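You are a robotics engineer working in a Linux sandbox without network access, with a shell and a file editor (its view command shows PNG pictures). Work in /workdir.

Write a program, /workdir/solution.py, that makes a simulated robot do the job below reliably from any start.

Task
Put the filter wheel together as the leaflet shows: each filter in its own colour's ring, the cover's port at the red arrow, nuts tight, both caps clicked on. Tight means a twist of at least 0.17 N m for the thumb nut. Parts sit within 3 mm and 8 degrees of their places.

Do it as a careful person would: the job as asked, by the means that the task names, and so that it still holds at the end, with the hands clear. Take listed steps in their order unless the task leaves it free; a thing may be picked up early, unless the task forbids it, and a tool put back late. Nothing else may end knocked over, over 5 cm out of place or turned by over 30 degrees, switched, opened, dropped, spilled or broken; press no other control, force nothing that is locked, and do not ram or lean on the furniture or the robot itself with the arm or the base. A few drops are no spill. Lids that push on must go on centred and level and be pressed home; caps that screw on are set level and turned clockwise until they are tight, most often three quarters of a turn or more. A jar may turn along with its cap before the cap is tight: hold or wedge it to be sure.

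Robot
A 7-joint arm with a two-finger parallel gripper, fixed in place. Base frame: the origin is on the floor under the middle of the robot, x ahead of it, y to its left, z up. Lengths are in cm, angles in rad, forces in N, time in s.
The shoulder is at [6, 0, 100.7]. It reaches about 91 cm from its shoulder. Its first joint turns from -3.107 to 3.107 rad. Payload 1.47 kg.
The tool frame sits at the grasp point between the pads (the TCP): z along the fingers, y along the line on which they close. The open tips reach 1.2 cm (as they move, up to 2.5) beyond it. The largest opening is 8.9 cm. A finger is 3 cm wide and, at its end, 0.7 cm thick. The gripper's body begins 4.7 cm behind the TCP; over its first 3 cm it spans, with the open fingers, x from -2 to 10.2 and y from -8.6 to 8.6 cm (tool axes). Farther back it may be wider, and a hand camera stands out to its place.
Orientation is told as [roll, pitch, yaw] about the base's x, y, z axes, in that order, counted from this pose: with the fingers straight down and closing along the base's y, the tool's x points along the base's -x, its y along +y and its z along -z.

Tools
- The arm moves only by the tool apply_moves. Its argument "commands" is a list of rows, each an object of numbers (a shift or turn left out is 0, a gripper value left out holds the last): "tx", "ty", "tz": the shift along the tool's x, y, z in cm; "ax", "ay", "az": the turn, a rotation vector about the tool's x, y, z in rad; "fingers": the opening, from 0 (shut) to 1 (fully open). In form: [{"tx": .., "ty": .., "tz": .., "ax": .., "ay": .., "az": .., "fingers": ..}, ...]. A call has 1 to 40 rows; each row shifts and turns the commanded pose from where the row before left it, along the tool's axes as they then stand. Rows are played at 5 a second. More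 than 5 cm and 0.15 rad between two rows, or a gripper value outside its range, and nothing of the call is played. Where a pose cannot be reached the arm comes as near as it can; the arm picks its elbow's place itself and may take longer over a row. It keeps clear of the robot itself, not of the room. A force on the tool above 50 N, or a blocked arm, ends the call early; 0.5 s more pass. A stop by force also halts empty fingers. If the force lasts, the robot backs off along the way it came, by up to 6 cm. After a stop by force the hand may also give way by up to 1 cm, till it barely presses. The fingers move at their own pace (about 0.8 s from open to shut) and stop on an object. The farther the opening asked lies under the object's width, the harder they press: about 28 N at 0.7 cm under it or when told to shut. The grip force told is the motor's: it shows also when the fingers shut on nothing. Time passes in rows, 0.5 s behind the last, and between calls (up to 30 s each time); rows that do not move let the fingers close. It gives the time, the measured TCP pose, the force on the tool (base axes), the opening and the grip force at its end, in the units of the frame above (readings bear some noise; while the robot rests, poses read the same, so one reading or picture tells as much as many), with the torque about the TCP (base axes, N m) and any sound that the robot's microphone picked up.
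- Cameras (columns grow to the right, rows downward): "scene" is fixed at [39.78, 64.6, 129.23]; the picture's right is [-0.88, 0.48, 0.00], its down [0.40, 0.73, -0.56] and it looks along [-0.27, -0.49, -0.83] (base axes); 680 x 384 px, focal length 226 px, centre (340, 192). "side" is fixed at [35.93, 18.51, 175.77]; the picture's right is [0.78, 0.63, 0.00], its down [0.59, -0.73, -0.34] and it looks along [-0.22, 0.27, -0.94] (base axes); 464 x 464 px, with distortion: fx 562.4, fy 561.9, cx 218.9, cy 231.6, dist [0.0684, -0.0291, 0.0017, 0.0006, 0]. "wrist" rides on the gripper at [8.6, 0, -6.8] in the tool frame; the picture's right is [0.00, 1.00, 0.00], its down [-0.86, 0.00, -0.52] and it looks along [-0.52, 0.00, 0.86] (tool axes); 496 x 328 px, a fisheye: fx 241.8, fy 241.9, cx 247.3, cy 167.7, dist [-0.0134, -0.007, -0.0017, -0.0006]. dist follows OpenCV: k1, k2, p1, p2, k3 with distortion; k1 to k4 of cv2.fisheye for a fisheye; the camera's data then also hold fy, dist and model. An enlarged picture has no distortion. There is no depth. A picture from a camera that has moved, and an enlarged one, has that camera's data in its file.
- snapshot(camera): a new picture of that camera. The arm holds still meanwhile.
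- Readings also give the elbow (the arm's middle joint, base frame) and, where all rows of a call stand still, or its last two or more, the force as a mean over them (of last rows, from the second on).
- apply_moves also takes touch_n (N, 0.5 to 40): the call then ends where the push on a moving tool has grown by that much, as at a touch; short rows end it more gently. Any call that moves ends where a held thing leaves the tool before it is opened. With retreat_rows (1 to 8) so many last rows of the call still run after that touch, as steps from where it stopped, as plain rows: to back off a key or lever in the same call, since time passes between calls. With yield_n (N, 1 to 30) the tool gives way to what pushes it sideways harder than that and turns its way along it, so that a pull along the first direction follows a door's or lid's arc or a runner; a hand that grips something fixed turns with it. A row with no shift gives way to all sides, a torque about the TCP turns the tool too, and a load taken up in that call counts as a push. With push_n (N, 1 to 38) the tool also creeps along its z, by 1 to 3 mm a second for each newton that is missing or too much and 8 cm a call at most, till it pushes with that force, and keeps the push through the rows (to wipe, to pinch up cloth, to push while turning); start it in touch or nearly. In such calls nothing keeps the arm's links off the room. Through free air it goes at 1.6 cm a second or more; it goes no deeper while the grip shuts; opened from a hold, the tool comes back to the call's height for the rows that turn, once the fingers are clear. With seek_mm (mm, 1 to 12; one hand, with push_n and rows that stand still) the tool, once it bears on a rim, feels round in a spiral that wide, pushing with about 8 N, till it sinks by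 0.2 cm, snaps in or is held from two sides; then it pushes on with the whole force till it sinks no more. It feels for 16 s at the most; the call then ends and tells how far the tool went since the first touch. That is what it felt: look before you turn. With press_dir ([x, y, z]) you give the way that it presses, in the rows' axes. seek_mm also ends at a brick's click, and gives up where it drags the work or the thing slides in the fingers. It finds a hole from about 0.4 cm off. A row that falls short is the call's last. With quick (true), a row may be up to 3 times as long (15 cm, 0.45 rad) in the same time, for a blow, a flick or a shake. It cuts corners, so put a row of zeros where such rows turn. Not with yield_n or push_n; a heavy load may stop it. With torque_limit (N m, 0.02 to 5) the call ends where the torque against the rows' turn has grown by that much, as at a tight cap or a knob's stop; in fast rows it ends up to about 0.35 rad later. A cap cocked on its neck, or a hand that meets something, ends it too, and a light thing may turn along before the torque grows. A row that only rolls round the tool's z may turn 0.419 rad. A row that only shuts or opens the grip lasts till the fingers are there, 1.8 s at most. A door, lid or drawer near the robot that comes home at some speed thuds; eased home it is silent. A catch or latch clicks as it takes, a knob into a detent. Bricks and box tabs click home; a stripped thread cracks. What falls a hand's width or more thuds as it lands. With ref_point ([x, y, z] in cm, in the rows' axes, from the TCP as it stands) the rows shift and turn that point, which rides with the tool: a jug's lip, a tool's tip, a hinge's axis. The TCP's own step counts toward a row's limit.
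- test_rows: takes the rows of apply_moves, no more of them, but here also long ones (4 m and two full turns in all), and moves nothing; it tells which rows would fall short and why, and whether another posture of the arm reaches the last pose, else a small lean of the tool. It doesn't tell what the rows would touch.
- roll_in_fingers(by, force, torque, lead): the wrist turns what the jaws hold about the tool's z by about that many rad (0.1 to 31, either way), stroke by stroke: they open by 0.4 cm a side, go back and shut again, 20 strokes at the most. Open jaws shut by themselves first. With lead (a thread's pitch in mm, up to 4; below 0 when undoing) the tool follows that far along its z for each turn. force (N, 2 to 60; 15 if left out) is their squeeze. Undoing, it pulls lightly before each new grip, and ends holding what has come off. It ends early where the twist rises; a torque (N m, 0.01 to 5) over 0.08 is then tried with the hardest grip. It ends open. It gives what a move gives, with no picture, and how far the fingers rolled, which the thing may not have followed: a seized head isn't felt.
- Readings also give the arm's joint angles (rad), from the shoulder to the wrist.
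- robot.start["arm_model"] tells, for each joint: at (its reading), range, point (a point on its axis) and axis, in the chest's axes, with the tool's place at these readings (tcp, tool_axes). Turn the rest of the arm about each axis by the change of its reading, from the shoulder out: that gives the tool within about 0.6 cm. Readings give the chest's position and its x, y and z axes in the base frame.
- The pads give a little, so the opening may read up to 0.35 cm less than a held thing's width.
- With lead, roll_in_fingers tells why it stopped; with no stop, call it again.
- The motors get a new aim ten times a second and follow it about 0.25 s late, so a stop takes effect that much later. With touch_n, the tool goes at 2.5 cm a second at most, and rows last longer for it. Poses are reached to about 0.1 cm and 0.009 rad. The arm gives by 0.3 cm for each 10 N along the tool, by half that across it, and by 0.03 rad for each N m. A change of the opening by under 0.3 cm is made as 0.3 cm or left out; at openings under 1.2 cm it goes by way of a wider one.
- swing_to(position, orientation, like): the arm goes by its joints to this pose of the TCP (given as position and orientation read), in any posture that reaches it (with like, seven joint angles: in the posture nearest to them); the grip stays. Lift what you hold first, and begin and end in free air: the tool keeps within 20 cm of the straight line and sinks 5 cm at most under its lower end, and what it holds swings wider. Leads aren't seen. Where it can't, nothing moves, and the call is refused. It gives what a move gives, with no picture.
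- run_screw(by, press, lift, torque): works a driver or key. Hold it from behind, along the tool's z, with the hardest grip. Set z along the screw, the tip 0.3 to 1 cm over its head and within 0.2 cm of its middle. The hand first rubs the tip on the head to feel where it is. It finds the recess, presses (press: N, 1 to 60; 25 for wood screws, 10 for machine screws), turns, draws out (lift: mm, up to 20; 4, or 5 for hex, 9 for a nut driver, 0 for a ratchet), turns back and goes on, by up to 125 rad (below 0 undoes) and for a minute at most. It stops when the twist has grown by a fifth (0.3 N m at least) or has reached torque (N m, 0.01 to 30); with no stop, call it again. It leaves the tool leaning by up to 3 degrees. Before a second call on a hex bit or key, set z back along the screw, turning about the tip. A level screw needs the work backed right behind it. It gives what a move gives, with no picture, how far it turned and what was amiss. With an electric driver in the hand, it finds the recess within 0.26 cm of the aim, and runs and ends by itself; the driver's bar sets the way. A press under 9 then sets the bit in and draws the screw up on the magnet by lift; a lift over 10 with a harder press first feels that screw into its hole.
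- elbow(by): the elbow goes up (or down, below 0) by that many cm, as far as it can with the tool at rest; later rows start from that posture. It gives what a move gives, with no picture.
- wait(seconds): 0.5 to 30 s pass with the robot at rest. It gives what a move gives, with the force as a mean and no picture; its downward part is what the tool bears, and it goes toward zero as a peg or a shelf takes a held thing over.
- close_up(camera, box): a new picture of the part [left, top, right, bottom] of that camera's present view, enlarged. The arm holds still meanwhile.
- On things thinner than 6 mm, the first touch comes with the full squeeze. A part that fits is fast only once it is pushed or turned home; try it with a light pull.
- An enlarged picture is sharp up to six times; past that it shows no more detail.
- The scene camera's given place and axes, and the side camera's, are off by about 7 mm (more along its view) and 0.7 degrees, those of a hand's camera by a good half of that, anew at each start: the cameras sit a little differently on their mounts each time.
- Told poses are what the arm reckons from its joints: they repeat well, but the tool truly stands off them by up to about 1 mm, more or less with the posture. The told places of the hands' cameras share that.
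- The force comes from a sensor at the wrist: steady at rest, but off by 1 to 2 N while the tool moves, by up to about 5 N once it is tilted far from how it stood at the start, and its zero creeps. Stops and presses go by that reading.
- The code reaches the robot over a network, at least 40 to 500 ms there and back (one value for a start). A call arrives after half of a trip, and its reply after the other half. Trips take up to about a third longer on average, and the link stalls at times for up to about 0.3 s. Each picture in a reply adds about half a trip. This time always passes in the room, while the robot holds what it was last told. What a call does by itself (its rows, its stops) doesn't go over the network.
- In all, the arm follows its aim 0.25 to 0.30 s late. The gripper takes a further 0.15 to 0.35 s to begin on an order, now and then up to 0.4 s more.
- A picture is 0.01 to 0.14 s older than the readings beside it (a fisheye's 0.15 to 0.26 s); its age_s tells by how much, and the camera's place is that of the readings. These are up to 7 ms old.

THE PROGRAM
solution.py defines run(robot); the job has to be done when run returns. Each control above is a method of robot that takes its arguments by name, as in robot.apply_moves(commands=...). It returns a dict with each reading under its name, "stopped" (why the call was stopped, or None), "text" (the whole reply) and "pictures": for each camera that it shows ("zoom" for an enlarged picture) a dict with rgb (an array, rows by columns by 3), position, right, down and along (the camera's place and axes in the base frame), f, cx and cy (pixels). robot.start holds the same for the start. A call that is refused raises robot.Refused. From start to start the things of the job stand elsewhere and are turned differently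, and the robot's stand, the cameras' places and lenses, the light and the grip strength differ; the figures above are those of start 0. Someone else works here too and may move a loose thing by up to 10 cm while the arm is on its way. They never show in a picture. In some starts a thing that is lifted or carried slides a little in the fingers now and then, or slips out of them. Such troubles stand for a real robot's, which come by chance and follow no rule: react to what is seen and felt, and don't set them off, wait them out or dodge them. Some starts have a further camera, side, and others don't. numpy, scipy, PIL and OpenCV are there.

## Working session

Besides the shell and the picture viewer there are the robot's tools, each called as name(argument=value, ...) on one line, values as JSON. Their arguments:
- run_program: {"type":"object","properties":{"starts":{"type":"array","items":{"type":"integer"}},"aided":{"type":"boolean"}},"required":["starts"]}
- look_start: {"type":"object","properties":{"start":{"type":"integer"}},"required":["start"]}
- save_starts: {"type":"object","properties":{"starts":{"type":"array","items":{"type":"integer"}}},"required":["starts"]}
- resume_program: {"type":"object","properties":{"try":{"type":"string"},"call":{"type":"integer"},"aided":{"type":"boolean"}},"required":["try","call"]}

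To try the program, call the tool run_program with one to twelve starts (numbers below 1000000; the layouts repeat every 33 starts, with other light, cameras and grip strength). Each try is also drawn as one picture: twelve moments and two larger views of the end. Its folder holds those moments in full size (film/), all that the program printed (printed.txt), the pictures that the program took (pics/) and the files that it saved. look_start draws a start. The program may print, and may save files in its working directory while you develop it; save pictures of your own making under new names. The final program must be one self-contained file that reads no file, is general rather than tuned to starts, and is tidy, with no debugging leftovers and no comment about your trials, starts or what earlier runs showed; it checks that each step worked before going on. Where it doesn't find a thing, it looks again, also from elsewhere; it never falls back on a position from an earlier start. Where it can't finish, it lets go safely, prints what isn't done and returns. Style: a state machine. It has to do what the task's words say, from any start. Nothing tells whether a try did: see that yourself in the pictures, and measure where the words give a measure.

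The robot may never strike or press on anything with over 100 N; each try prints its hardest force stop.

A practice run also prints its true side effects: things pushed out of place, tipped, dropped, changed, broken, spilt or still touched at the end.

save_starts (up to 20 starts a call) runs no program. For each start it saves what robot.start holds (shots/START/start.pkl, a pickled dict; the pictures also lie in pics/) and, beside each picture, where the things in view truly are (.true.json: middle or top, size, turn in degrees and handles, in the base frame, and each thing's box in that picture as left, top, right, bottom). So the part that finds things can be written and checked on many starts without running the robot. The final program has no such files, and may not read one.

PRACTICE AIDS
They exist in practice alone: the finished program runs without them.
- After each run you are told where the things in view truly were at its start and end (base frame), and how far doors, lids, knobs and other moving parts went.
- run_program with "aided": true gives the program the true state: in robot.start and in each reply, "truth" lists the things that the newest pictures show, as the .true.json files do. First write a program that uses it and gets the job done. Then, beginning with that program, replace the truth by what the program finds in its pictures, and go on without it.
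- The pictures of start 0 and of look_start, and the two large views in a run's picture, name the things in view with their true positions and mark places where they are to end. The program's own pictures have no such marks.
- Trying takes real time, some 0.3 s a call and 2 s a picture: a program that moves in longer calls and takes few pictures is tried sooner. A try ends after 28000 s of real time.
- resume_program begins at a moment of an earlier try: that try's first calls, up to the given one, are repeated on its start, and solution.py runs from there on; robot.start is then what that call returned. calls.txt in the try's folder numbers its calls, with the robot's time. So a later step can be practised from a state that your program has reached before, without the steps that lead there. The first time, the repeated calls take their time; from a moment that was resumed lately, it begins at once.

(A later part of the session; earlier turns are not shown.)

run_program(starts=[172,173,175,178,179,180,181,186,187,191,194,196], aided=false)

```text
start 172: the program ran to its end; ended at 1021 s after 348 calls; force stops 0; side effects: none; picture: runs/027_start172/film.png
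truly, at the start (base frame, cm): filter wheel base middle [14.8, 54.3, 78.6], turned 90.0 degrees; filter disc middle [-17.6, 47.5, 75.0], turned -91.0 degrees; camera filter middle [35.5, 51.0, 74.7], turned -42.0 degrees; camera filter middle [23.9, 38.1, 74.7], turned 96.0 degrees; camera filter middle [45.3, 41.4, 74.7], turned 172.0 degrees; camera filter middle [52.6, 41.3, 74.7], turned -50.0 degrees; camera filter middle [37.1, 44.7, 74.7], turned -48.0 degrees; camera filter middle [28.3, 52.6, 74.7], turned 58.0 degrees; wheel cover middle [-8.5, 71.5, 77.1], turned 3.0 degrees; shaft cap middle [31.4, 61.9, 74.6], turned -4.0 degrees; thumb nut middle [30.3, 67.0, 74.7], turned 82.0 degrees; thumb nut middle [45.3, 57.3, 74.7], turned 1.0 degrees; dust cap middle [44.2, 51.8, 74.6], turned 77.0 degrees
truly, at the end (base frame, cm): filter wheel base middle [14.8, 54.2, 78.6], turned 90.0 degrees; filter disc middle [14.8, 54.3, 79.4], turned 89.0 degrees; camera filter middle [19.4, 54.2, 79.3], turned -42.0 degrees; camera filter middle [17.1, 58.2, 79.3], turned 94.0 degrees; camera filter middle [12.6, 58.3, 79.3], turned 168.0 degrees; camera filter middle [10.3, 54.3, 79.3], turned -51.0 degrees; camera filter middle [12.5, 50.5, 79.3], turned -47.0 degrees; camera filter middle [17.0, 50.4, 79.3], turned 57.0 degrees; wheel cover middle [14.9, 54.4, 81.1], turned 89.0 degrees; shaft cap middle [14.8, 54.2, 81.0], turned -3.0 degrees; thumb nut middle [14.9, 62.7, 83.1], turned 120.0 degrees; thumb nut middle [14.8, 45.7, 83.1], turned 36.0 degrees; dust cap middle [19.4, 54.3, 83.8], turned 76.0 degrees; leaflet middle [25.4, 89.2, 87.3], turned 1.0 degrees
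The filter wheel is put together.

start 173: the program ran to its end; ended at 1313 s after 442 calls; force stops 0; side effects: none; picture: runs/027_start173/film.png
truly, at the start (base frame, cm): filter wheel base middle [18.0, 53.3, 78.6], turned -2.0 degrees; filter disc middle [-14.3, 44.4, 75.0], turned -158.0 degrees; camera filter middle [45.7, 41.4, 74.7], turned 92.0 degrees; camera filter middle [24.7, 41.0, 74.7], turned -163.0 degrees; camera filter middle [51.2, 44.2, 74.7], turned 98.0 degrees; camera filter middle [41.4, 62.3, 74.7], turned 72.0 degrees; camera filter middle [32.2, 41.8, 74.7], turned -148.0 degrees; camera filter middle [32.8, 50.0, 74.7], turned -145.0 degrees; wheel cover middle [-12.9, 69.2, 77.1], turned -178.0 degrees; shaft cap middle [34.6, 59.1, 74.6], turned 22.0 degrees; thumb nut middle [39.9, 55.5, 74.7], turned -128.0 degrees; thumb nut middle [47.9, 61.2, 74.7], turned 13.0 degrees; dust cap middle [36.0, 68.6, 74.6], turned -87.0 degrees
truly, at the end (base frame, cm): filter wheel base middle [18.0, 53.2, 78.6], turned -2.0 degrees; filter disc middle [18.0, 53.3, 79.4], turned -2.0 degrees; camera filter middle [17.9, 48.8, 79.3], turned 90.0 degrees; camera filter middle [21.9, 50.9, 79.3], turned -162.0 degrees; camera filter middle [21.9, 55.4, 79.3], turned 89.0 degrees; camera filter middle [18.2, 57.8, 79.3], turned 70.0 degrees; camera filter middle [14.2, 55.7, 79.3], turned -133.0 degrees; camera filter middle [14.0, 51.1, 79.3], turned -95.0 degrees; wheel cover middle [18.0, 53.3, 81.1], turned -2.0 degrees; shaft cap middle [18.0, 53.2, 81.0], turned 21.0 degrees; thumb nut middle [26.5, 52.9, 83.1], turned 26.0 degrees; thumb nut middle [9.5, 53.5, 83.1], turned 63.0 degrees; dust cap middle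 [17.8, 48.8, 83.8], turned -90.0 degrees; leaflet middle [27.1, 84.3, 87.3], turned -4.0 degrees
filter 6: the part has slipped out of the fingers
thumb nut 1: the part has slipped out of the fingers
The filter wheel is put together.

start 175: the program ran to its end; ended at 984 s after 323 calls; force stops 0; side effects: none; picture: runs/027_start175/film.png
truly, at the start (base frame, cm): filter wheel base middle [12.4, 51.6, 78.6], turned 85.0 degrees; filter disc middle [-12.3, 35.3, 75.0], turned 5.0 degrees; camera filter middle [34.7, 43.7, 74.7], turned -6.0 degrees; camera filter middle [19.9, 37.3, 74.7], turned 122.0 degrees; camera filter middle [50.2, 32.8, 74.7], turned 47.0 degrees; camera filter middle [51.9, 45.4, 74.7], turned -152.0 degrees; camera filter middle [36.8, 30.7, 74.7], turned 0.0 degrees; camera filter middle [31.5, 36.8, 74.7], turned 6.0 degrees; wheel cover middle [-10.3, 54.0, 77.1], turned 2.0 degrees; shaft cap middle [28.9, 48.5, 74.6], turned -3.0 degrees; thumb nut middle [27.0, 53.7, 74.7], turned -176.0 degrees; thumb nut middle [41.9, 42.2, 74.7], turned 39.0 degrees; dust cap middle [38.6, 59.3, 74.6], turned -5.0 degrees; leaflet middle [19.0, 77.8, 87.3], turned -7.0 degrees
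truly, at the end (base frame, cm): filter wheel base middle [12.4, 51.5, 78.6], turned 85.0 degrees; filter disc middle [12.4, 51.6, 79.4], turned 84.0 degrees; camera filter middle [16.9, 51.1, 79.3], turned -2.0 degrees; camera filter middle [15.0, 55.3, 79.3], turned 128.0 degrees; camera filter middle [10.5, 55.7, 79.3], turned 52.0 degrees; camera filter middle [7.9, 52.0, 79.3], turned -157.0 degrees; camera filter middle [9.7, 48.0, 79.3], turned -5.0 degrees; camera filter middle [14.2, 47.5, 79.3], turned 1.0 degrees; wheel cover middle [12.5, 51.5, 81.1], turned 86.0 degrees; shaft cap middle [12.4, 51.5, 81.0], turned -8.0 degrees; thumb nut middle [13.1, 60.0, 83.1], turned -132.0 degrees; thumb nut middle [11.7, 43.1, 83.1], turned 89.0 degrees; dust cap middle [16.9, 51.2, 83.8], turned -10.0 degrees; leaflet middle [19.0, 77.8, 87.3], turned -7.0 degrees
disc onto the shaft: the arm did not get there: out of reach
The filter wheel is put together.

start 178: the program ran to its end; ended at 3886 s after 1082 calls; force stops 0; side effects: none; picture: runs/027_start178/film.png
truly, at the start (base frame, cm): filter wheel base middle [37.1, 53.2, 78.6], turned -43.0 degrees; filter disc middle [13.5, 52.3, 75.0], turned 41.0 degrees; camera filter middle [52.4, 35.2, 74.7], turned -66.0 degrees; camera filter middle [29.1, 32.1, 74.7], turned 103.0 degrees; camera filter middle [46.3, 18.2, 74.7], turned -132.0 degrees; camera filter middle [56.6, 26.5, 74.7], turned 76.0 degrees; camera filter middle [39.1, 22.6, 74.7], turned 40.0 degrees; camera filter middle [31.2, 40.6, 74.7], turned -26.0 degrees; wheel cover middle [24.5, 75.4, 77.1], turned -20.0 degrees; shaft cap middle [46.2, 38.7, 74.6], turned 65.0 degrees; thumb nut middle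 [61.7, 36.6, 74.7], turned -154.0 degrees; thumb nut middle [68.2, 33.7, 74.7], turned 101.0 degrees; dust cap middle [59.3, 43.3, 74.6], turned 6.0 degrees
truly, at the end (base frame, cm): filter wheel base middle [37.1, 53.2, 78.6], turned -43.0 degrees; filter disc middle [37.1, 53.2, 79.4], turned -43.0 degrees; camera filter middle [34.0, 50.0, 79.3], turned -60.0 degrees; camera filter middle [38.4, 49.0, 79.3], turned 101.0 degrees; camera filter middle [41.4, 52.3, 79.3], turned -116.0 degrees; camera filter middle [40.2, 56.5, 79.3], turned 74.0 degrees; camera filter middle [35.8, 57.6, 79.3], turned 36.0 degrees; camera filter middle [32.7, 54.3, 79.3], turned -29.0 degrees; wheel cover middle [37.1, 53.3, 81.1], turned -43.0 degrees; shaft cap middle [37.1, 53.2, 81.0], turned 153.0 degrees; thumb nut middle [43.3, 47.4, 83.1], turned -122.0 degrees; thumb nut middle [30.8, 59.0, 83.1], turned 154.0 degrees; dust cap middle [32.6, 33.3, 76.1], turned -130.0 degrees
shaft cap: no way to reach both the part and its seat
shaft cap: the fingers did not close on the part
shaft cap: the part is not where it was
filter 5: the part has slipped out of the fingers
dust cap: the part has slipped out of the fingers
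dust cap: the way to a free spot was cut short
dust cap: the part is not to be found
dust cap: the part is not where it was
dust cap: the part is not where it was
dust cap: the part has slipped out of the fingers
dust cap: the arm cannot get over that place
Not done: dust cap

start 179: the program ran to its end; ended at 1163 s after 427 calls; force stops 0; side effects: none; picture: runs/027_start179/film.png
truly, at the start (base frame, cm): filter wheel base middle [23.3, 46.1, 78.6], turned 1.0 degrees; filter disc middle [1.6, 37.4, 75.0], turned -104.0 degrees; camera filter middle [49.1, 45.0, 74.7], turned -46.0 degrees; camera filter middle [30.0, 34.1, 74.7], turned -17.0 degrees; camera filter middle [62.5, 33.7, 74.7], turned -73.0 degrees; camera filter middle [57.2, 30.9, 74.7], turned 167.0 degrees; camera filter middle [38.6, 31.3, 74.7], turned 112.0 degrees; camera filter middle [40.3, 46.3, 74.7], turned -5.0 degrees; wheel cover middle [-1.1, 57.0, 77.1], turned 176.0 degrees; shaft cap middle [39.1, 58.9, 74.6], turned 60.0 degrees; thumb nut middle [44.6, 51.1, 74.7], turned -64.0 degrees; thumb nut middle [60.2, 47.1, 74.7], turned 116.0 degrees; dust cap middle [44.5, 67.6, 74.6], turned -137.0 degrees
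truly, at the end (base frame, cm): filter wheel base middle [23.3, 46.1, 78.6], turned 1.0 degrees; filter disc middle [23.3, 46.1, 79.4], turned 2.0 degrees; camera filter middle [23.5, 41.7, 79.3], turned -46.0 degrees; camera filter middle [27.3, 44.0, 79.3], turned -15.0 degrees; camera filter middle [27.2, 48.5, 79.3], turned -71.0 degrees; camera filter middle [23.2, 50.6, 79.3], turned 169.0 degrees; camera filter middle [19.4, 48.3, 79.3], turned 145.0 degrees; camera filter middle [19.5, 43.7, 79.3], turned -3.0 degrees; wheel cover middle [23.3, 46.2, 81.1], turned 1.0 degrees; shaft cap middle [23.3, 46.1, 81.0], turned 61.0 degrees; thumb nut middle [31.8, 46.3, 83.1], turned -24.0 degrees; thumb nut middle [14.8, 45.9, 83.1], turned 176.0 degrees; dust cap middle [23.5, 41.7, 83.8], turned -141.0 degrees; leaflet middle [17.6, 80.1, 87.3], turned 5.0 degrees
filter 2: the part is not where it was
cover: the part has slipped out of the fingers
The filter wheel is put together.

start 180: the program ran to its end; ended at 915 s after 319 calls; force stops 0; side effects: none; picture: runs/027_start180/film.png
truly, at the start (base frame, cm): filter wheel base middle [15.2, 51.4, 78.6], turned -68.0 degrees; filter disc middle [-6.0, 36.1, 75.0], turned -176.0 degrees; camera filter middle [45.4, 46.3, 74.7], turned -173.0 degrees; camera filter middle [16.3, 33.9, 74.7], turned -93.0 degrees; camera filter middle [38.5, 38.3, 74.7], turned 14.0 degrees; camera filter middle [54.9, 47.4, 74.7], turned -66.0 degrees; camera filter middle [44.3, 33.6, 74.7], turned -99.0 degrees; camera filter middle [32.2, 55.3, 74.7], turned 7.0 degrees; wheel cover middle [-12.0, 56.2, 77.1], turned 16.0 degrees; shaft cap middle [29.7, 48.5, 74.6], turned 13.0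 degrees; thumb nut middle [33.2, 37.2, 74.7], turned 25.0 degrees; thumb nut middle [35.7, 50.5, 74.7], turned 98.0 degrees; dust cap middle [42.4, 60.5, 74.6], turned 98.0 degrees
truly, at the end (base frame, cm): filter wheel base middle [15.2, 51.4, 78.6], turned -68.0 degrees; filter disc middle [15.2, 51.4, 79.4], turned -69.0 degrees; camera filter middle [11.0, 49.7, 79.3], turned -171.0 degrees; camera filter middle [14.4, 47.0, 79.3], turned -93.0 degrees; camera filter middle [18.7, 48.6, 79.3], turned 12.0 degrees; camera filter middle [19.4, 53.1, 79.3], turned -69.0 degrees; camera filter middle [15.9, 55.9, 79.3], turned -100.0 degrees; camera filter middle [11.7, 54.2, 79.3], turned 10.0 degrees; wheel cover middle [15.2, 51.5, 81.1], turned -68.0 degrees; shaft cap middle [15.2, 51.4, 81.0], turned 14.0 degrees; thumb nut middle [12.1, 59.3, 83.1], turned 64.0 degrees; thumb nut middle [18.3, 43.5, 83.1], turned 128.0 degrees; dust cap middle [11.0, 49.8, 83.8], turned 99.0 degrees; leaflet middle [23.1, 78.1, 87.3], turned -7.0 degrees
The filter wheel is put together.

start 181: the program ran to its end; ended at 1197 s after 369 calls; force stops 0; side effects: none; picture: runs/027_start181/film.png
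truly, at the start (base frame, cm): filter wheel base middle [14.2, 53.7, 78.6], turned -96.0 degrees; filter disc middle [-11.0, 38.0, 75.0], turned -48.0 degrees; camera filter middle [36.4, 40.1, 74.7], turned 15.0 degrees; camera filter middle [20.3, 33.1, 74.7], turned 29.0 degrees; camera filter middle [40.5, 48.3, 74.7], turned -137.0 degrees; camera filter middle [48.4, 59.8, 74.7], turned -110.0 degrees; camera filter middle [29.2, 36.0, 74.7], turned -147.0 degrees; camera filter middle [21.3, 38.4, 74.7], turned 1.0 degrees; wheel cover middle [-12.7, 59.8, 77.1], turned 21.0 degrees; shaft cap middle [19.4, 68.1, 74.6], turned -26.0 degrees; thumb nut middle [27.6, 60.8, 74.7], turned -125.0 degrees; thumb nut middle [40.8, 58.8, 74.7], turned 74.0 degrees; dust cap middle [31.6, 68.9, 74.6], turned 95.0 degrees
truly, at the end (base frame, cm): filter wheel base middle [14.1, 53.6, 78.6], turned -97.0 degrees; filter disc middle [14.1, 53.7, 79.4], turned -97.0 degrees; camera filter middle [9.6, 54.3, 79.3], turned 19.0 degrees; camera filter middle [11.4, 50.1, 79.3], turned 36.0 degrees; camera filter middle [15.8, 49.5, 79.3], turned -132.0 degrees; camera filter middle [18.6, 53.1, 79.3], turned -108.0 degrees; camera filter middle [16.9, 57.2, 79.3], turned -145.0 degrees; camera filter middle [12.4, 57.9, 79.3], turned 4.0 degrees; wheel cover middle [14.1, 53.7, 81.1], turned -97.0 degrees; shaft cap middle [14.1, 53.6, 81.0], turned -21.0 degrees; thumb nut middle [13.1, 45.2, 83.1], turned -83.0 degrees; thumb nut middle [15.1, 62.1, 83.1], turned 105.0 degrees; dust cap middle [9.6, 54.2, 83.8], turned 96.0 degrees; leaflet middle [4.9, 86.2, 87.3], turned 2.0 degrees
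thumb nut 1: the part is not where it was
The filter wheel is put together.

start 186: the program ran to its end; ended at 1006 s after 337 calls; force stops 0; side effects: none; picture: runs/027_start186/film.png
truly, at the start (base frame, cm): filter wheel base middle [14.6, 48.8, 78.6], turned -126.0 degrees; filter disc middle [-13.2, 32.3, 75.0], turned -141.0 degrees; camera filter middle [37.7, 46.8, 74.7], turned -21.0 degrees; camera filter middle [21.3, 29.8, 74.7], turned 72.0 degrees; camera filter middle [46.6, 33.7, 74.7], turned 27.0 degrees; camera filter middle [53.8, 49.2, 74.7], turned -57.0 degrees; camera filter middle [41.6, 28.4, 74.7], turned 116.0 degrees; camera filter middle [32.7, 44.4, 74.7], turned 3.0 degrees; wheel cover middle [-11.4, 50.7, 77.1], turned -1.0 degrees; shaft cap middle [32.0, 50.0, 74.6], turned 2.0 degrees; thumb nut middle [31.7, 55.3, 74.7], turned -18.0 degrees; thumb nut middle [47.3, 51.7, 74.7], turned -47.0 degrees; dust cap middle [31.5, 67.4, 74.6], turned -175.0 degrees; leaflet middle [0.9, 75.0, 87.3], turned 4.0 degrees
truly, at the end (base frame, cm): filter wheel base middle [14.6, 48.6, 78.6], turned -126.0 degrees; filter disc middle [14.6, 48.7, 79.4], turned -127.0 degrees; camera filter middle [11.0, 51.4, 79.3], turned -16.0 degrees; camera filter middle [10.5, 46.9, 79.3], turned 77.0 degrees; camera filter middle [14.1, 44.2, 79.3], turned 31.0 degrees; camera filter middle [18.3, 46.0, 79.3], turned -54.0 degrees; camera filter middle [18.8, 50.4, 79.3], turned 118.0 degrees; camera filter middle [15.2, 53.2, 79.3], turned 6.0 degrees; wheel cover middle [14.6, 48.7, 81.1], turned -126.0 degrees; shaft cap middle [14.6, 48.6, 81.0], turned 7.0 degrees; thumb nut middle [9.6, 41.7, 83.1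], turned 25.0 degrees; thumb nut middle [19.6, 55.6, 83.1], turned -10.0 degrees; dust cap middle [11.0, 51.3, 83.8], turned -171.0 degrees; leaflet middle [0.9, 75.0, 87.3], turned 4.0 degrees
disc onto the shaft: the arm did not get there: out of reach
The filter wheel is put together.

start 187: the program ran to its end; ended at 1011 s after 368 calls; force stops 0; side effects: none; picture: runs/027_start187/film.png
truly, at the start (base frame, cm): filter wheel base middle [26.5, 45.5, 78.6], turned -84.0 degrees; filter disc middle [2.2, 41.4, 75.0], turned 70.0 degrees; camera filter middle [45.1, 54.7, 74.7], turned 141.0 degrees; camera filter middle [45.6, 45.6, 74.7], turned -13.0 degrees; camera filter middle [62.8, 35.9, 74.7], turned -85.0 degrees; camera filter middle [52.9, 57.3, 74.7], turned -45.0 degrees; camera filter middle [42.7, 40.1, 74.7], turned 111.0 degrees; camera filter middle [38.9, 54.0, 74.7], turned -11.0 degrees; wheel cover middle [1.6, 61.4, 77.1], turned -176.0 degrees; shaft cap middle [43.6, 60.2, 74.6], turned 133.0 degrees; thumb nut middle [32.5, 61.3, 74.7], turned 21.0 degrees; thumb nut middle [51.3, 50.2, 74.7], turned -130.0 degrees; dust cap middle [40.0, 66.8, 74.6], turned 107.0 degrees
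truly, at the end (base frame, cm): filter wheel base middle [26.5, 45.5, 78.6], turned -84.0 degrees; filter disc middle [26.5, 45.5, 79.4], turned -84.0 degrees; camera filter middle [22.0, 45.1, 79.3], turned 137.0 degrees; camera filter middle [24.6, 41.5, 79.3], turned -8.0 degrees; camera filter middle [29.1, 41.9, 79.3], turned -81.0 degrees; camera filter middle [31.0, 46.0, 79.3], turned -50.0 degrees; camera filter middle [28.4, 49.7, 79.3], turned 106.0 degrees; camera filter middle [23.9, 49.3, 79.3], turned -15.0 degrees; wheel cover middle [26.5, 45.6, 81.1], turned -85.0 degrees; shaft cap middle [26.5, 45.5, 81.0], turned 128.0 degrees; thumb nut middle [27.3, 37.1, 83.1], turned 31.0 degrees; thumb nut middle [25.6, 54.0, 83.1], turned -134.0 degrees; dust cap middle [22.0, 45.2, 83.8], turned 102.0 degrees; leaflet middle [21.3, 83.5, 87.3], turned -7.0 degrees
disc onto the shaft: the part is not where it was
The filter wheel is put together.

start 191: the program ran to its end; ended at 1456 s after 399 calls; force stops 0; side effects: none; picture: runs/027_start191/film.png
truly, at the start (base frame, cm): filter wheel base middle [49.1, 22.3, 78.6], turned -45.0 degrees; filter disc middle [26.1, 29.1, 75.0], turned -20.0 degrees; camera filter middle [72.1, 6.1, 74.7], turned -175.0 degrees; camera filter middle [39.0, 10.4, 74.7], turned -99.0 degrees; camera filter middle [49.6, -2.4, 74.7], turned -54.0 degrees; camera filter middle [66.8, -5.1, 74.7], turned -73.0 degrees; camera filter middle [65.3, 10.6, 74.7], turned -28.0 degrees; camera filter middle [62.4, 4.6, 74.7], turned -110.0 degrees; wheel cover middle [37.3, 48.3, 77.1], turned -30.0 degrees; shaft cap middle [60.8, 12.5, 74.6], turned -45.0 degrees; thumb nut middle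 [68.9, 19.5, 74.7], turned -55.0 degrees; thumb nut middle [79.4, 12.7, 74.7], turned -8.0 degrees; dust cap middle [65.9, 28.9, 74.6], turned 111.0 degrees; leaflet middle [71.6, 45.0, 87.3], turned -42.0 degrees
truly, at the end (base frame, cm): filter wheel base middle [49.1, 22.2, 78.6], turned -45.0 degrees; filter disc middle [49.1, 22.2, 79.4], turned -45.0 degrees; camera filter middle [45.9, 19.0, 79.3], turned 178.0 degrees; camera filter middle [50.2, 17.8, 79.3], turned -104.0 degrees; camera filter middle [53.4, 21.0, 79.3], turned -59.0 degrees; camera filter middle [52.3, 25.4, 79.3], turned -77.0 degrees; camera filter middle [47.9, 26.5, 79.3], turned -22.0 degrees; camera filter middle [44.8, 23.3, 79.3], turned -114.0 degrees; wheel cover middle [49.1, 22.1, 81.1], turned -45.0 degrees; shaft cap middle [49.1, 22.2, 81.0], turned -46.0 degrees; thumb nut middle [55.1, 16.2, 83.1], turned -35.0 degrees; thumb nut middle [43.0, 28.2, 83.1], turned 44.0 degrees; dust cap middle [45.9, 18.9, 83.8], turned 107.0 degrees; leaflet middle [71.6, 45.0, 87.3], turned -42.0 degrees
filter 2: the part is not where it was
The filter wheel is put together.

start 194: the program ran to its end; ended at 1285 s after 384 calls; force stops 0; side effects: none; picture: runs/027_start194/film.png
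truly, at the start (base frame, cm): filter wheel base middle [25.2, 51.2, 78.6], turned 1.0 degrees; filter disc middle [4.9, 38.0, 75.0], turned 91.0 degrees; camera filter middle [47.5, 46.1, 74.7], turned -83.0 degrees; camera filter middle [36.8, 35.7, 74.7], turned 108.0 degrees; camera filter middle [57.5, 37.5, 74.7], turned 70.0 degrees; camera filter middle [55.4, 53.1, 74.7], turned -7.0 degrees; camera filter middle [44.7, 38.4, 74.7], turned -159.0 degrees; camera filter middle [41.9, 46.5, 74.7], turned 0.0 degrees; wheel cover middle [-6.7, 60.1, 77.1], turned -141.0 degrees; shaft cap middle [39.2, 53.6, 74.6], turned -28.0 degrees; thumb nut middle [46.7, 55.2, 74.7], turned -43.0 degrees; thumb nut middle [52.7, 64.3, 74.7], turned -7.0 degrees; dust cap middle [37.9, 65.2, 74.6], turned -135.0 degrees; leaflet middle [13.9, 84.5, 87.3], turned 3.0 degrees
truly, at the end (base frame, cm): filter wheel base middle [25.1, 51.2, 78.6], turned 1.0 degrees; filter disc middle [25.1, 51.2, 79.4], turned 2.0 degrees; camera filter middle [25.3, 46.7, 79.3], turned -83.0 degrees; camera filter middle [29.1, 49.0, 79.3], turned 110.0 degrees; camera filter middle [28.9, 53.6, 79.3], turned 73.0 degrees; camera filter middle [24.9, 55.7, 79.3], turned -4.0 degrees; camera filter middle [21.1, 53.4, 79.3], turned -156.0 degrees; camera filter middle [21.3, 48.9, 79.3], turned 3.0 degrees; wheel cover middle [25.1, 51.3, 81.1], turned 1.0 degrees; shaft cap middle [25.1, 51.2, 81.0], turned -26.0 degrees; thumb nut middle [33.6, 51.4, 83.1], turned -14.0 degrees; thumb nut middle [16.6, 51.0, 83.1], turned 35.0 degrees; dust cap middle [25.2, 46.8, 83.8], turned -133.0 degrees; leaflet middle [13.9, 84.5, 87.3], turned 3.0 degrees
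filter 1: the part is not where it was
filter 2: the part is not where it was
filter 3: the part is not where it was
The filter wheel is put together.

start 196: the program ran to its end; ended at 1025 s after 361 calls; force stops 0; side effects: none; picture: runs/027_start196/film.png
truly, at the start (base frame, cm): filter wheel base middle [26.0, 36.7, 78.6], turned -178.0 degrees; filter disc middle [4.4, 31.5, 75.0], turned -52.0 degrees; camera filter middle [51.9, 48.6, 74.7], turned -33.0 degrees; camera filter middle [44.8, 32.3, 74.7], turned 30.0 degrees; camera filter middle [62.8, 40.6, 74.7], turned -63.0 degrees; camera filter middle [60.6, 46.0, 74.7], turned 145.0 degrees; camera filter middle [55.1, 40.7, 74.7], turned 24.0 degrees; camera filter middle [36.9, 53.0, 74.7], turned -101.0 degrees; wheel cover middle [-2.7, 51.8, 77.1], turned -174.0 degrees; shaft cap middle [45.9, 39.3, 74.6], turned -117.0 degrees; thumb nut middle [42.8, 61.2, 74.7], turned -8.0 degrees; thumb nut middle [57.9, 62.7, 74.7], turned -107.0 degrees; dust cap middle [43.3, 54.4, 74.6], turned 80.0 degrees
truly, at the end (base frame, cm): filter wheel base middle [26.0, 36.6, 78.6], turned -178.0 degrees; filter disc middle [26.1, 36.6, 79.4], turned -178.0 degrees; camera filter middle [25.9, 41.2, 79.3], turned -31.0 degrees; camera filter middle [22.1, 38.8, 79.3], turned 31.0 degrees; camera filter middle [22.2, 34.2, 79.3], turned -62.0 degrees; camera filter middle [26.2, 32.2, 79.3], turned 146.0 degrees; camera filter middle [30.0, 34.5, 79.3], turned 26.0 degrees; camera filter middle [29.9, 39.0, 79.3], turned -100.0 degrees; wheel cover middle [26.0, 36.6, 81.1], turned -178.0 degrees; shaft cap middle [26.0, 36.6, 81.0], turned -116.0 degrees; thumb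 nut middle [17.5, 36.3, 83.1], turned 21.0 degrees; thumb nut middle [34.5, 36.9, 83.1], turned -76.0 degrees; dust cap middle [25.9, 41.1, 83.8], turned 86.0 degrees; leaflet middle [20.9, 77.1, 87.3], turned 4.0 degrees
The filter wheel is put together.
```

```bash
cd /workdir; ls; ls src w; wc -l src/*; cmp main.py solution.py && echo same; ls -t | head; ls runs 2>/dev/null | tail -30
```

```text
__pycache__
main.py
pics
runs
shots
solution.py
src
start0
w
src:
00_head.py
10_geometry.py
20_parts.py
30_vision.py
40_arm.py
50_bench.py
60_job.py

w:
__pycache__
a.png
b0.pkl
build.sh
c1.py
c2.py
c3.py
c4.py
c5.py
dev.py
dev.sh
devmain.py
ed.py
exp.py
exp_tip.py
f1.py
g_all.py
g_b2.py
g_base.py
g_disc.py
geo.py
harness.py
load.py
m0.pkl
m1.pkl
mont.py
rl.py
s1.py
s2.py
s3.py
s4.py
s5.py
s6.py
s7.py
s8.py
slips.py
src_018
src_019
src_021
src_022
src_025
src_027
sum.py
sw.py
t1.py
t2.py
t3.py
t4.py
tail.py
tb.py
tr.py
tt.py
viewlog.py
z1.py
z2.py
   14 src/00_head.py
  218 src/10_geometry.py
  157 src/20_parts.py
  327 src/30_vision.py
  200 src/40_arm.py
  350 src/50_bench.py
  634 src/60_job.py
 1900 total
same
runs
solution.py
w
main.py
src
__pycache__
shots
pics
start0
025_start126
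025_start127
025_start129
025_start131
025_start88
025_start99
026_start133
026_start134
026_start135
026_start136
026_start137
026_start138
026_start139
026_start141
026_start143
026_start144
026_start145
026_start156
027_start172
027_start173
027_start175
027_start178
027_start179
027_start180
027_start181
027_start186
027_start187
027_start191
027_start194
027_start196
```

```bash
cd /workdir; cat src/00_head.py src/10_geometry.py src/20_parts.py
```

```text
"""Puts a filter wheel together as its leaflet shows.

The order is: the disc onto the shaft and the drive pin, the shaft cap, each filter into the ring of its colour,
the cover with its port at the red arrow, the two thumb nuts, and the dust cap.

Things are found and measured by fitting the edges of their shapes to pictures from the hand's camera, which is
first calibrated on the fingers and on the disc. `Job` is the state machine. For each part it goes through

    APPROACH -> GRASP -> CARRY -> ALIGN -> INSERT -> CHECK -> FINISH_STEP

with PRESS for a cap and START_NUT and TIGHTEN for a nut. Trouble in any state leads to RECOVER, and a part that
is not where it was leads to SEARCH. Lengths are in cm, angles in rad and forces in N.
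"""

import copy
import enum
import itertools

import cv2
import numpy as np
from scipy.optimize import linear_sum_assignment
from scipy.spatial.transform import Rotation

UP = np.array([0.0, 0.0, 1.0])
FINGERS_DOWN = np.diag([-1.0, 1.0, -1.0])


# ------------------------------------------------------------------ geometry

def turn(vector):
    return cv2.Rodrigues(np.asarray(vector, float))[0]


def turn_of(matrix):
    return Rotation.from_matrix(matrix).as_rotvec()


def unit(v):
    return v / np.maximum(np.linalg.norm(v, axis=-1, keepdims=True), 1e-12)


def wrap(angle):
    return (angle + np.pi) % (2 * np.pi) - np.pi


def heading(angle):
    return np.stack([np.cos(angle), np.sin(angle), np.zeros_like(angle, float)], -1)


class Pose:
    """A place p and a turn R; `a @ b` chains poses and `a(points)` carries points out of a's frame."""

    def __init__(self, p=(0, 0, 0), R=None):
        self.p = np.array(p, float)
        self.R = np.eye(3) if R is None else np.array(R, float)

    def __call__(self, points):
        return np.asarray(points, float) @ self.R.T + self.p

    def __matmul__(self, other):
        return Pose(self(other.p), self.R @ other.R)

    @property
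    def inv(self):
        return Pose(-self.p @ self.R, self.R.T)

    @property
    def yaw(self):
        return np.arctan2(self.R[1, 0], self.R[0, 0])

    @property
    def tilt(self):
        return np.arccos(np.clip(self.R[2, 2], -1, 1))

    def shifted(self, by):
        return Pose(self.p + by, self.R)

    def raised(self, by):
        return self.shifted(by * UP)

    def at_height(self, z):
        return self.raised(z - self.p[2])


def upright(p, yaw=0.0):
    return Pose(p, turn(yaw * UP))


def hand_down(p, yaw, lean=0.0):
    """The tool at p, fingers down. The camera stands out towards yaw + pi, and a lean points the fingers that way."""
    return Pose(p, turn(yaw * UP) @ FINGERS_DOWN @ turn([0, lean, 0]))


def hand_yaw(tool):
    return np.arctan2(-tool.R[0, 1], tool.R[1, 1])


class Cylinder:
    """An upright solid in a part's frame."""

    def __init__(self, radius, low, high, x=0.0, y=0.0):
        self.radius, self.low, self.high, self.xy = radius, low, high, np.array([x, y])

    def distance(self, points):
        side = np.linalg.norm(points[..., :2] - self.xy, axis=-1) - self.radius
        ends = np.maximum(self.low - points[..., 2], points[..., 2] - self.high)
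        return np.where(np.minimum(side, ends) > 0, np.hypot(side, ends), np.maximum(side, ends))

    def hides(self, points, eye, margin):
        ray, start = eye - points, points[:, :2] - self.xy
        a, b = (np.array([[self.low - margin], [self.high + margin]]) - points[:, 2]) / (ray[:, 2] + 1e-9)
        first, last = np.clip(np.minimum(a, b), 0, 1), np.clip(np.maximum(a, b), 0, 1)
        nearest = np.clip(-(start * ray[:, :2]).sum(1) / ((ray[:, :2] ** 2).sum(1) + 1e-9), first, last)
        return (last > first) & (np.linalg.norm(start + nearest[:, None] * ray[:, :2], axis=1) < self.radius + margin)

    def outline(self):
        ring = self.radius * heading(np.linspace(0, 2 * np.pi, 24, endpoint=False))
        return np.concatenate([ring + [*self.xy, z] for z in (self.low, self.high)])


class Box:
    """A solid with its faces square to its frame's axes."""

    def __init__(self, corner, opposite):
        self.low, self.high = np.minimum(corner, opposite), np.maximum(corner, opposite)

    def distance(self, points):
        out = np.maximum(self.low - points, points - self.high)
        return np.linalg.norm(np.maximum(out, 0), axis=-1) + np.minimum(out.max(-1), 0)

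    def hides(self, points, eye, margin):
        ray = eye - points + 1e-9
        a, b = (self.low - margin - points) / ray, (self.high + margin - points) / ray
        return np.maximum(np.minimum(a, b).max(1), 0) < np.minimum(np.maximum(a, b).min(1), 1)

    def outline(self):
        steps = [np.linspace(a, b, n) for a, b, n in zip(self.low, self.high, (5, 5, 3))]
        return np.array(list(itertools.product(*steps)))


class Placed:
    """A solid at a pose."""

    def __init__(self, solid, pose):
        self.solid, self.pose = solid, pose

    def distance(self, points):
        return self.solid.distance(self.pose.inv(points))

    def hides(self, points, eye, margin):
        return self.solid.hides(self.pose.inv(points), self.pose.inv(eye), margin)

    def outline(self):
        return self.pose(self.solid.outline())


class Shape:
    """A part as the edges that a camera sees of it, and as solids that hide things or stand in the way.

    An edge point is a row of four vectors: its place, its tangent, the step to the other edge of its chamfer
    (the light decides which of the two shows), and for the foot of a wall the direction from which it is seen.
    """

    def __init__(self, *solids):
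        self.solids, self.walls, self.rows = list(solids), [], np.zeros((0, 4, 3))

    @staticmethod
    def _rows(points, tangents, chamfer=0.0, outward=0.0):
        return np.stack(np.broadcast_arrays(points, tangents, chamfer, outward), 1)

    def rim(self, radius, z, x=0.0, y=0.0, foot=False, count=None, chamfer=(0.0, 0.0)):
        """A level circle; its chamfer goes so far outwards and upwards."""
        count = count or int(np.clip(36 * radius, 16, 120))
        out = heading((np.arange(count) + 0.3) * 2 * np.pi / count)
        rows = self._rows(radius * out + [x, y, z], np.cross(UP, out), chamfer[0] * out + chamfer[1] * UP, out * foot)
        self.rows = np.concatenate([self.rows, rows])
        return self

    def line(self, a, b, count=20):
        a, b = np.array(a, float), np.array(b, float)
        points = a + np.linspace(0, 1, count + 2)[1:-1, None] * (b - a)
        self.rows = np.concatenate([self.rows, self._rows(points, unit(b - a))])
        return self

    def wall(self, radius, low, high, x=0.0, y=0.0, count=8):
        """The two outlines of an upright cylinder."""
        self.walls.append((radius, np.linspace(low, high, count + 2)[1:-1], np.array([x, y, 0.0])))
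        return self

    def __add__(self, other):
        both = Shape(*self.solids, *other.solids)
        both.walls, both.rows = self.walls + other.walls, np.concatenate([self.rows, other.rows])
        return both

    def at(self, pose):
        """The shape moved to an upright pose."""
        moved = Shape(*(Placed(solid, pose) for solid in self.solids))
        moved.walls = [(radius, heights, pose(foot)) for radius, heights, foot in self.walls]
        moved.rows = self.rows @ pose.R.T + np.outer((1, 0, 0, 0), pose.p)
        return moved

    @property
    def points(self):
        return self.rows[:, 0]

    def edges(self, eye):
        """The rows of the edge points seen from `eye` (in the part's frame)."""
        outward, below = self.rows[:, 3], eye[2] < self.points[:, 2]
        rows = [self.rows[~outward.any(1) | below | ((unit(eye - self.points) * outward).sum(1) > 0.08)]]
        for radius, heights, foot in self.walls:
            to_eye = eye - foot
            away = np.hypot(*to_eye[:2])
            if away > radius + 0.2 * abs(to_eye[2]):
                for side in (-1, 1):
                    angle = np.arctan2(to_eye[1], to_eye[0]) + side * np.arccos(radius / away)
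                    rows.append(self._rows(foot + radius * heading(angle) + heights[:, None] * UP, UP))
        rows = np.concatenate(rows)
        return rows[~self.hides(rows[:, 0], eye, -0.03)]

    def hides(self, points, eye, margin):
        hidden = np.zeros(len(points), bool)
        for solid in self.solids:
            hidden |= solid.hides(points, eye, margin)
        return hidden

    def distance(self, points):
        return np.min([solid.distance(points) for solid in self.solids], axis=0)

    def outline(self):
        return np.concatenate([solid.outline() for solid in self.solids])


class Tent:
    """The standing leaflet: two leaves that lean together over its x axis."""

    HALF_WIDTH, HALF_DEPTH, HEIGHT = 21.0, 9.65, 26.5

    def distance(self, points):
        slope = unit(np.array([self.HEIGHT, self.HALF_DEPTH]))
        leaf = (np.abs(points[..., 1]) - self.HALF_DEPTH) * slope[0] + points[..., 2] * slope[1]
        leaf, end = np.maximum(leaf, points[..., 2] - self.HEIGHT), np.abs(points[..., 0]) - self.HALF_WIDTH
        return np.where(np.minimum(leaf, end) > 0, np.hypot(leaf, end), np.maximum(leaf, end))

    def hides(self, points, eye, margin):
        return (self.distance(points + np.linspace(0, 1, 12)[:, None, None] * (eye - points)) < margin).any(0)


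# --------------------------------------------------------------------- parts
# Every part's frame has its origin in the middle of the face that it rests on.

BASE_TOP, PLATE_TOP, SHAFT_TOP, POST_TOP, STUD_TOP = 4.0, 4.4, 7.3, 7.9, 9.3
POST_X, PIN_RADIUS, RING_RADIUS = 8.5, 2.1, 4.5
DISC_TOP, HUB_TOP, POCKET_FLOOR = 0.74, 1.96, 0.22
COVER_TOP, PORT_TOP = 4.4, 6.2
PORT = np.array([0.0, -RING_RADIUS, 0.0])
SIXTHS = np.arange(6) * np.pi / 3
RING_ANGLES = SIXTHS + np.pi / 6  # counted from the disc's pin hole


def stud_shape(x):
    return (Shape(Cylinder(0.3, POST_TOP, STUD_TOP - 0.1, x)).rim(0.2, STUD_TOP, x)
            .wall(0.3, STUD_TOP - 0.85, STUD_TOP - 0.1, x))


def shaft_shape():
    return (Shape(Cylinder(0.5, PLATE_TOP, SHAFT_TOP - 0.15)).rim(0.36, SHAFT_TOP, count=24)
            .rim(0.5, SHAFT_TOP - 0.14, count=24).wall(0.5, SHAFT_TOP - 0.85, SHAFT_TOP - 0.15))


def base_shape():
    shape = Shape(Box((-10, -8, 0), (10, 8, BASE_TOP - 0.25)))
    corners = [(10, 8), (-10, 8), (-10, -8), (10, -8)]
    for a, b in zip(corners, corners[1:] + corners[:1]):
        shape.line((*a, BASE_TOP - 0.2), (*b, BASE_TOP - 0.2), 30)
    shape.rim(2.48, PLATE_TOP, count=60).rim(1.5, BASE_TOP + 0.1, *PORT[:2])
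    for x in (-POST_X, POST_X):
        post = Shape(Cylinder(0.7, BASE_TOP, POST_TOP, x)).rim(0.7, POST_TOP, x).wall(0.7, BASE_TOP, POST_TOP, x)
        shape = shape + post + stud_shape(x)
    return shape + shaft_shape().wall(0.5, PLATE_TOP, SHAFT_TOP - 0.9)


def disc_shape():
    shape = Shape(Cylinder(6.6, 0, DISC_TOP), Cylinder(1.2, DISC_TOP, HUB_TOP))
    for x, y, _ in RING_RADIUS * heading(RING_ANGLES):
        shape.rim(1.96, DISC_TOP, x, y, count=40).rim(1.495, DISC_TOP, x, y, count=32)
    shape.rim(0.487, DISC_TOP, PIN_RADIUS).rim(0.28, DISC_TOP, PIN_RADIUS)
    return shape.rim(1.2, HUB_TOP).rim(0.535, HUB_TOP).rim(6.6, DISC_TOP, count=60)


def port_shape():
    x, y, top = *PORT[:2], PORT_TOP - 0.06
    shape = Shape(Cylinder(1.8, COVER_TOP, top, x, y)).rim(1.795, top, x, y, chamfer=(-0.06, 0.06))
    shape.rim(1.25, top, x, y, count=24, chamfer=(0.06, 0.06))
    return shape.rim(1.8, COVER_TOP + 0.02, x, y, foot=True).wall(1.8, COVER_TOP, top, x, y)


def cover_shape():
    ears = Box((-9.7, -1.17, COVER_TOP - 0.4), (9.7, 1.17, COVER_TOP))
    shape = Shape(Cylinder(7.25, 0, COVER_TOP), ears).rim(7.235, COVER_TOP)
    shape.rows = shape.rows[np.abs(shape.points[:, 1]) > 1.3]  # the ears are flush with the top
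    for side in (-1, 1):
        shape.rim(0.41, COVER_TOP, side * POST_X, count=24)
        ear = [(side * x, y, COVER_TOP - 0.02) for x, y in ((7.3, -1.19), (9.68, -1.19), (9.68, 1.19), (7.3, 1.19))]
        for a, b in zip(ear, ear[1:]):
            shape.line(a, b, 8)
    return shape + port_shape()


def round_shape(radius, foot, top, chamfer, bore=None):
    shape = Shape(Cylinder(radius, foot, top - chamfer)).rim(radius, foot, foot=True, count=48).wall(radius, foot, top)
    shape.rim(radius, top - chamfer, count=48, chamfer=(-chamfer, chamfer))
    return shape.rim(bore, top - chamfer, count=40, chamfer=(chamfer, chamfer)) if bore else shape


def nut_shape():
    collar = Shape(Cylinder(0.74, 0.05, 0.4)).rim(0.69, 0, foot=True, count=32, chamfer=(0.05, 0.05))
    return round_shape(1.19, 0.4, 1.4, 0, 0.33) + collar.rim(0.41, 0, count=32)


def cap_shape(radius, mouth, count):
    return round_shape(radius, 0, 1.2, 0.1).rim(mouth, 0, count=count, chamfer=(-0.1, 0.1))


def leaflet_shape():
    shape, (x, y, z) = Shape(Tent()), (Tent.HALF_WIDTH, Tent.HALF_DEPTH, Tent.HEIGHT)
    return shape.line((-x, -y, 0), (x, -y, 0), 40).line((-x, -y, 0), (-x, 0, z)).line((x, -y, 0), (x, 0, z))


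def tip_depth(opening):
    """How far the fingertips reach beyond the TCP; the fingers ride on a 5.5 cm parallelogram."""
    return np.sqrt(5.5 ** 2 - (opening / 2 - 0.894) ** 2) - 3.004


def finger_edges(opening):
    """The fingers' outlines as the hand's camera sees them, in the tool's frame."""
    half, tip, shape = opening / 2, tip_depth(opening), Shape()
    for side in (-1, 1):
        pad = [(x, side * half, tip - z) for x, z in ((1.1, 0.244), (-1.1, 0.244), (-1.4, 0.5), (-1.4, 3.0))]
        shape.line(pad[0], pad[1], 16).line(pad[2], pad[3], 16)
        shape.line((1.405, side * (half + 0.25), tip - 0.1), (1.405, side * (half + 0.6), tip - 0.1), 8)
        shoulder = [(1.156, side * (half + y), tip - z)
                    for y, z in ((0.85, 1.544), (1.15, 1.544), (1.244, 1.7), (1.244, 2.7))]
        shape.line(shoulder[0], shoulder[1], 8).line(shoulder[2], shoulder[3], 10)
    return shape


def hand_shape(opening):
    """The fingers as solids, in the tool's frame."""
    half, tip, solids = opening / 2, tip_depth(opening), []
    for side in (-1, 1):
        solids += [Box((-1.5, side * half, tip - 1.7), (1.5, side * (half + 0.7), tip)),
                   Box((-1.5, side * half, tip - 3.8), (1.5, side * (half + 1.3), tip - 1.6)),
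                   Box((-1.9, side * half, -8), (1.9, side * (half + 3.2), tip - 3.7))]
    return Shape(*solids)


def hand_outline(opening):
    reach = max(6.0, opening / 2 + 4.2)
    body = [Box((-2, -reach, -10), (2, reach, -4.7)), Box((-4, -6, -19), (4, 6, -7.7)),
            Box((4, -2.5, -11), (11, 2.5, -4.7)), Cylinder(5.0, -30, -19)]
    return Shape(*hand_shape(opening).solids, *body).outline()


class Kind:
    """A sort of part: its shape, and the upright cylinder (width, middle) that the fingers take, down to `tips`."""

    def __init__(self, name, shape, width=0.0, tips=0.0, middle=(0, 0, 0), is_round=False):
        self.name, self.shape, self.width, self.is_round = name, shape, width, is_round
        self.grip = np.array(middle) + tips * UP
        self.outline = shape.outline()
        self.radius = np.linalg.norm(self.outline[:, :2], axis=1).max()
        self.height = self.outline[:, 2].max()
        self.core = np.linspace(*np.sort(shape.solids[0].outline()[:, 2])[[0, -1]], 11)[:, None] * UP
        self.middle = self.core.mean(0)
        self.end_for_end = Pose(2 * self.middle, FINGERS_DOWN)


BASE = Kind("base", base_shape())
DISC = Kind("filter disc", disc_shape(), 2.4, DISC_TOP + 0.15)
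COVER = Kind("cover", cover_shape(), 3.6, COVER_TOP + 0.2, PORT)
FILTER = Kind("filter", round_shape(1.398, 0, 1.4, 0.05, 1.15).rim(1.15, 0), 2.8, 0.45, is_round=True)
SHAFT_CAP = Kind("shaft cap", cap_shape(1.0, 0.62, 32), 2.0, 0.2, is_round=True)
NUT = Kind("thumb nut", nut_shape(), 2.4, 0.25, is_round=True)
DUST_CAP = Kind("dust cap", cap_shape(2.118, 1.935, 48), 4.24, 0.2, is_round=True)
LEAFLET = leaflet_shape()
KIT = {BASE: 1, DISC: 1, COVER: 1, FILTER: 6, SHAFT_CAP: 1, NUT: 2, DUST_CAP: 1}
SMALL = [kind for kind in KIT if kind.is_round]
```

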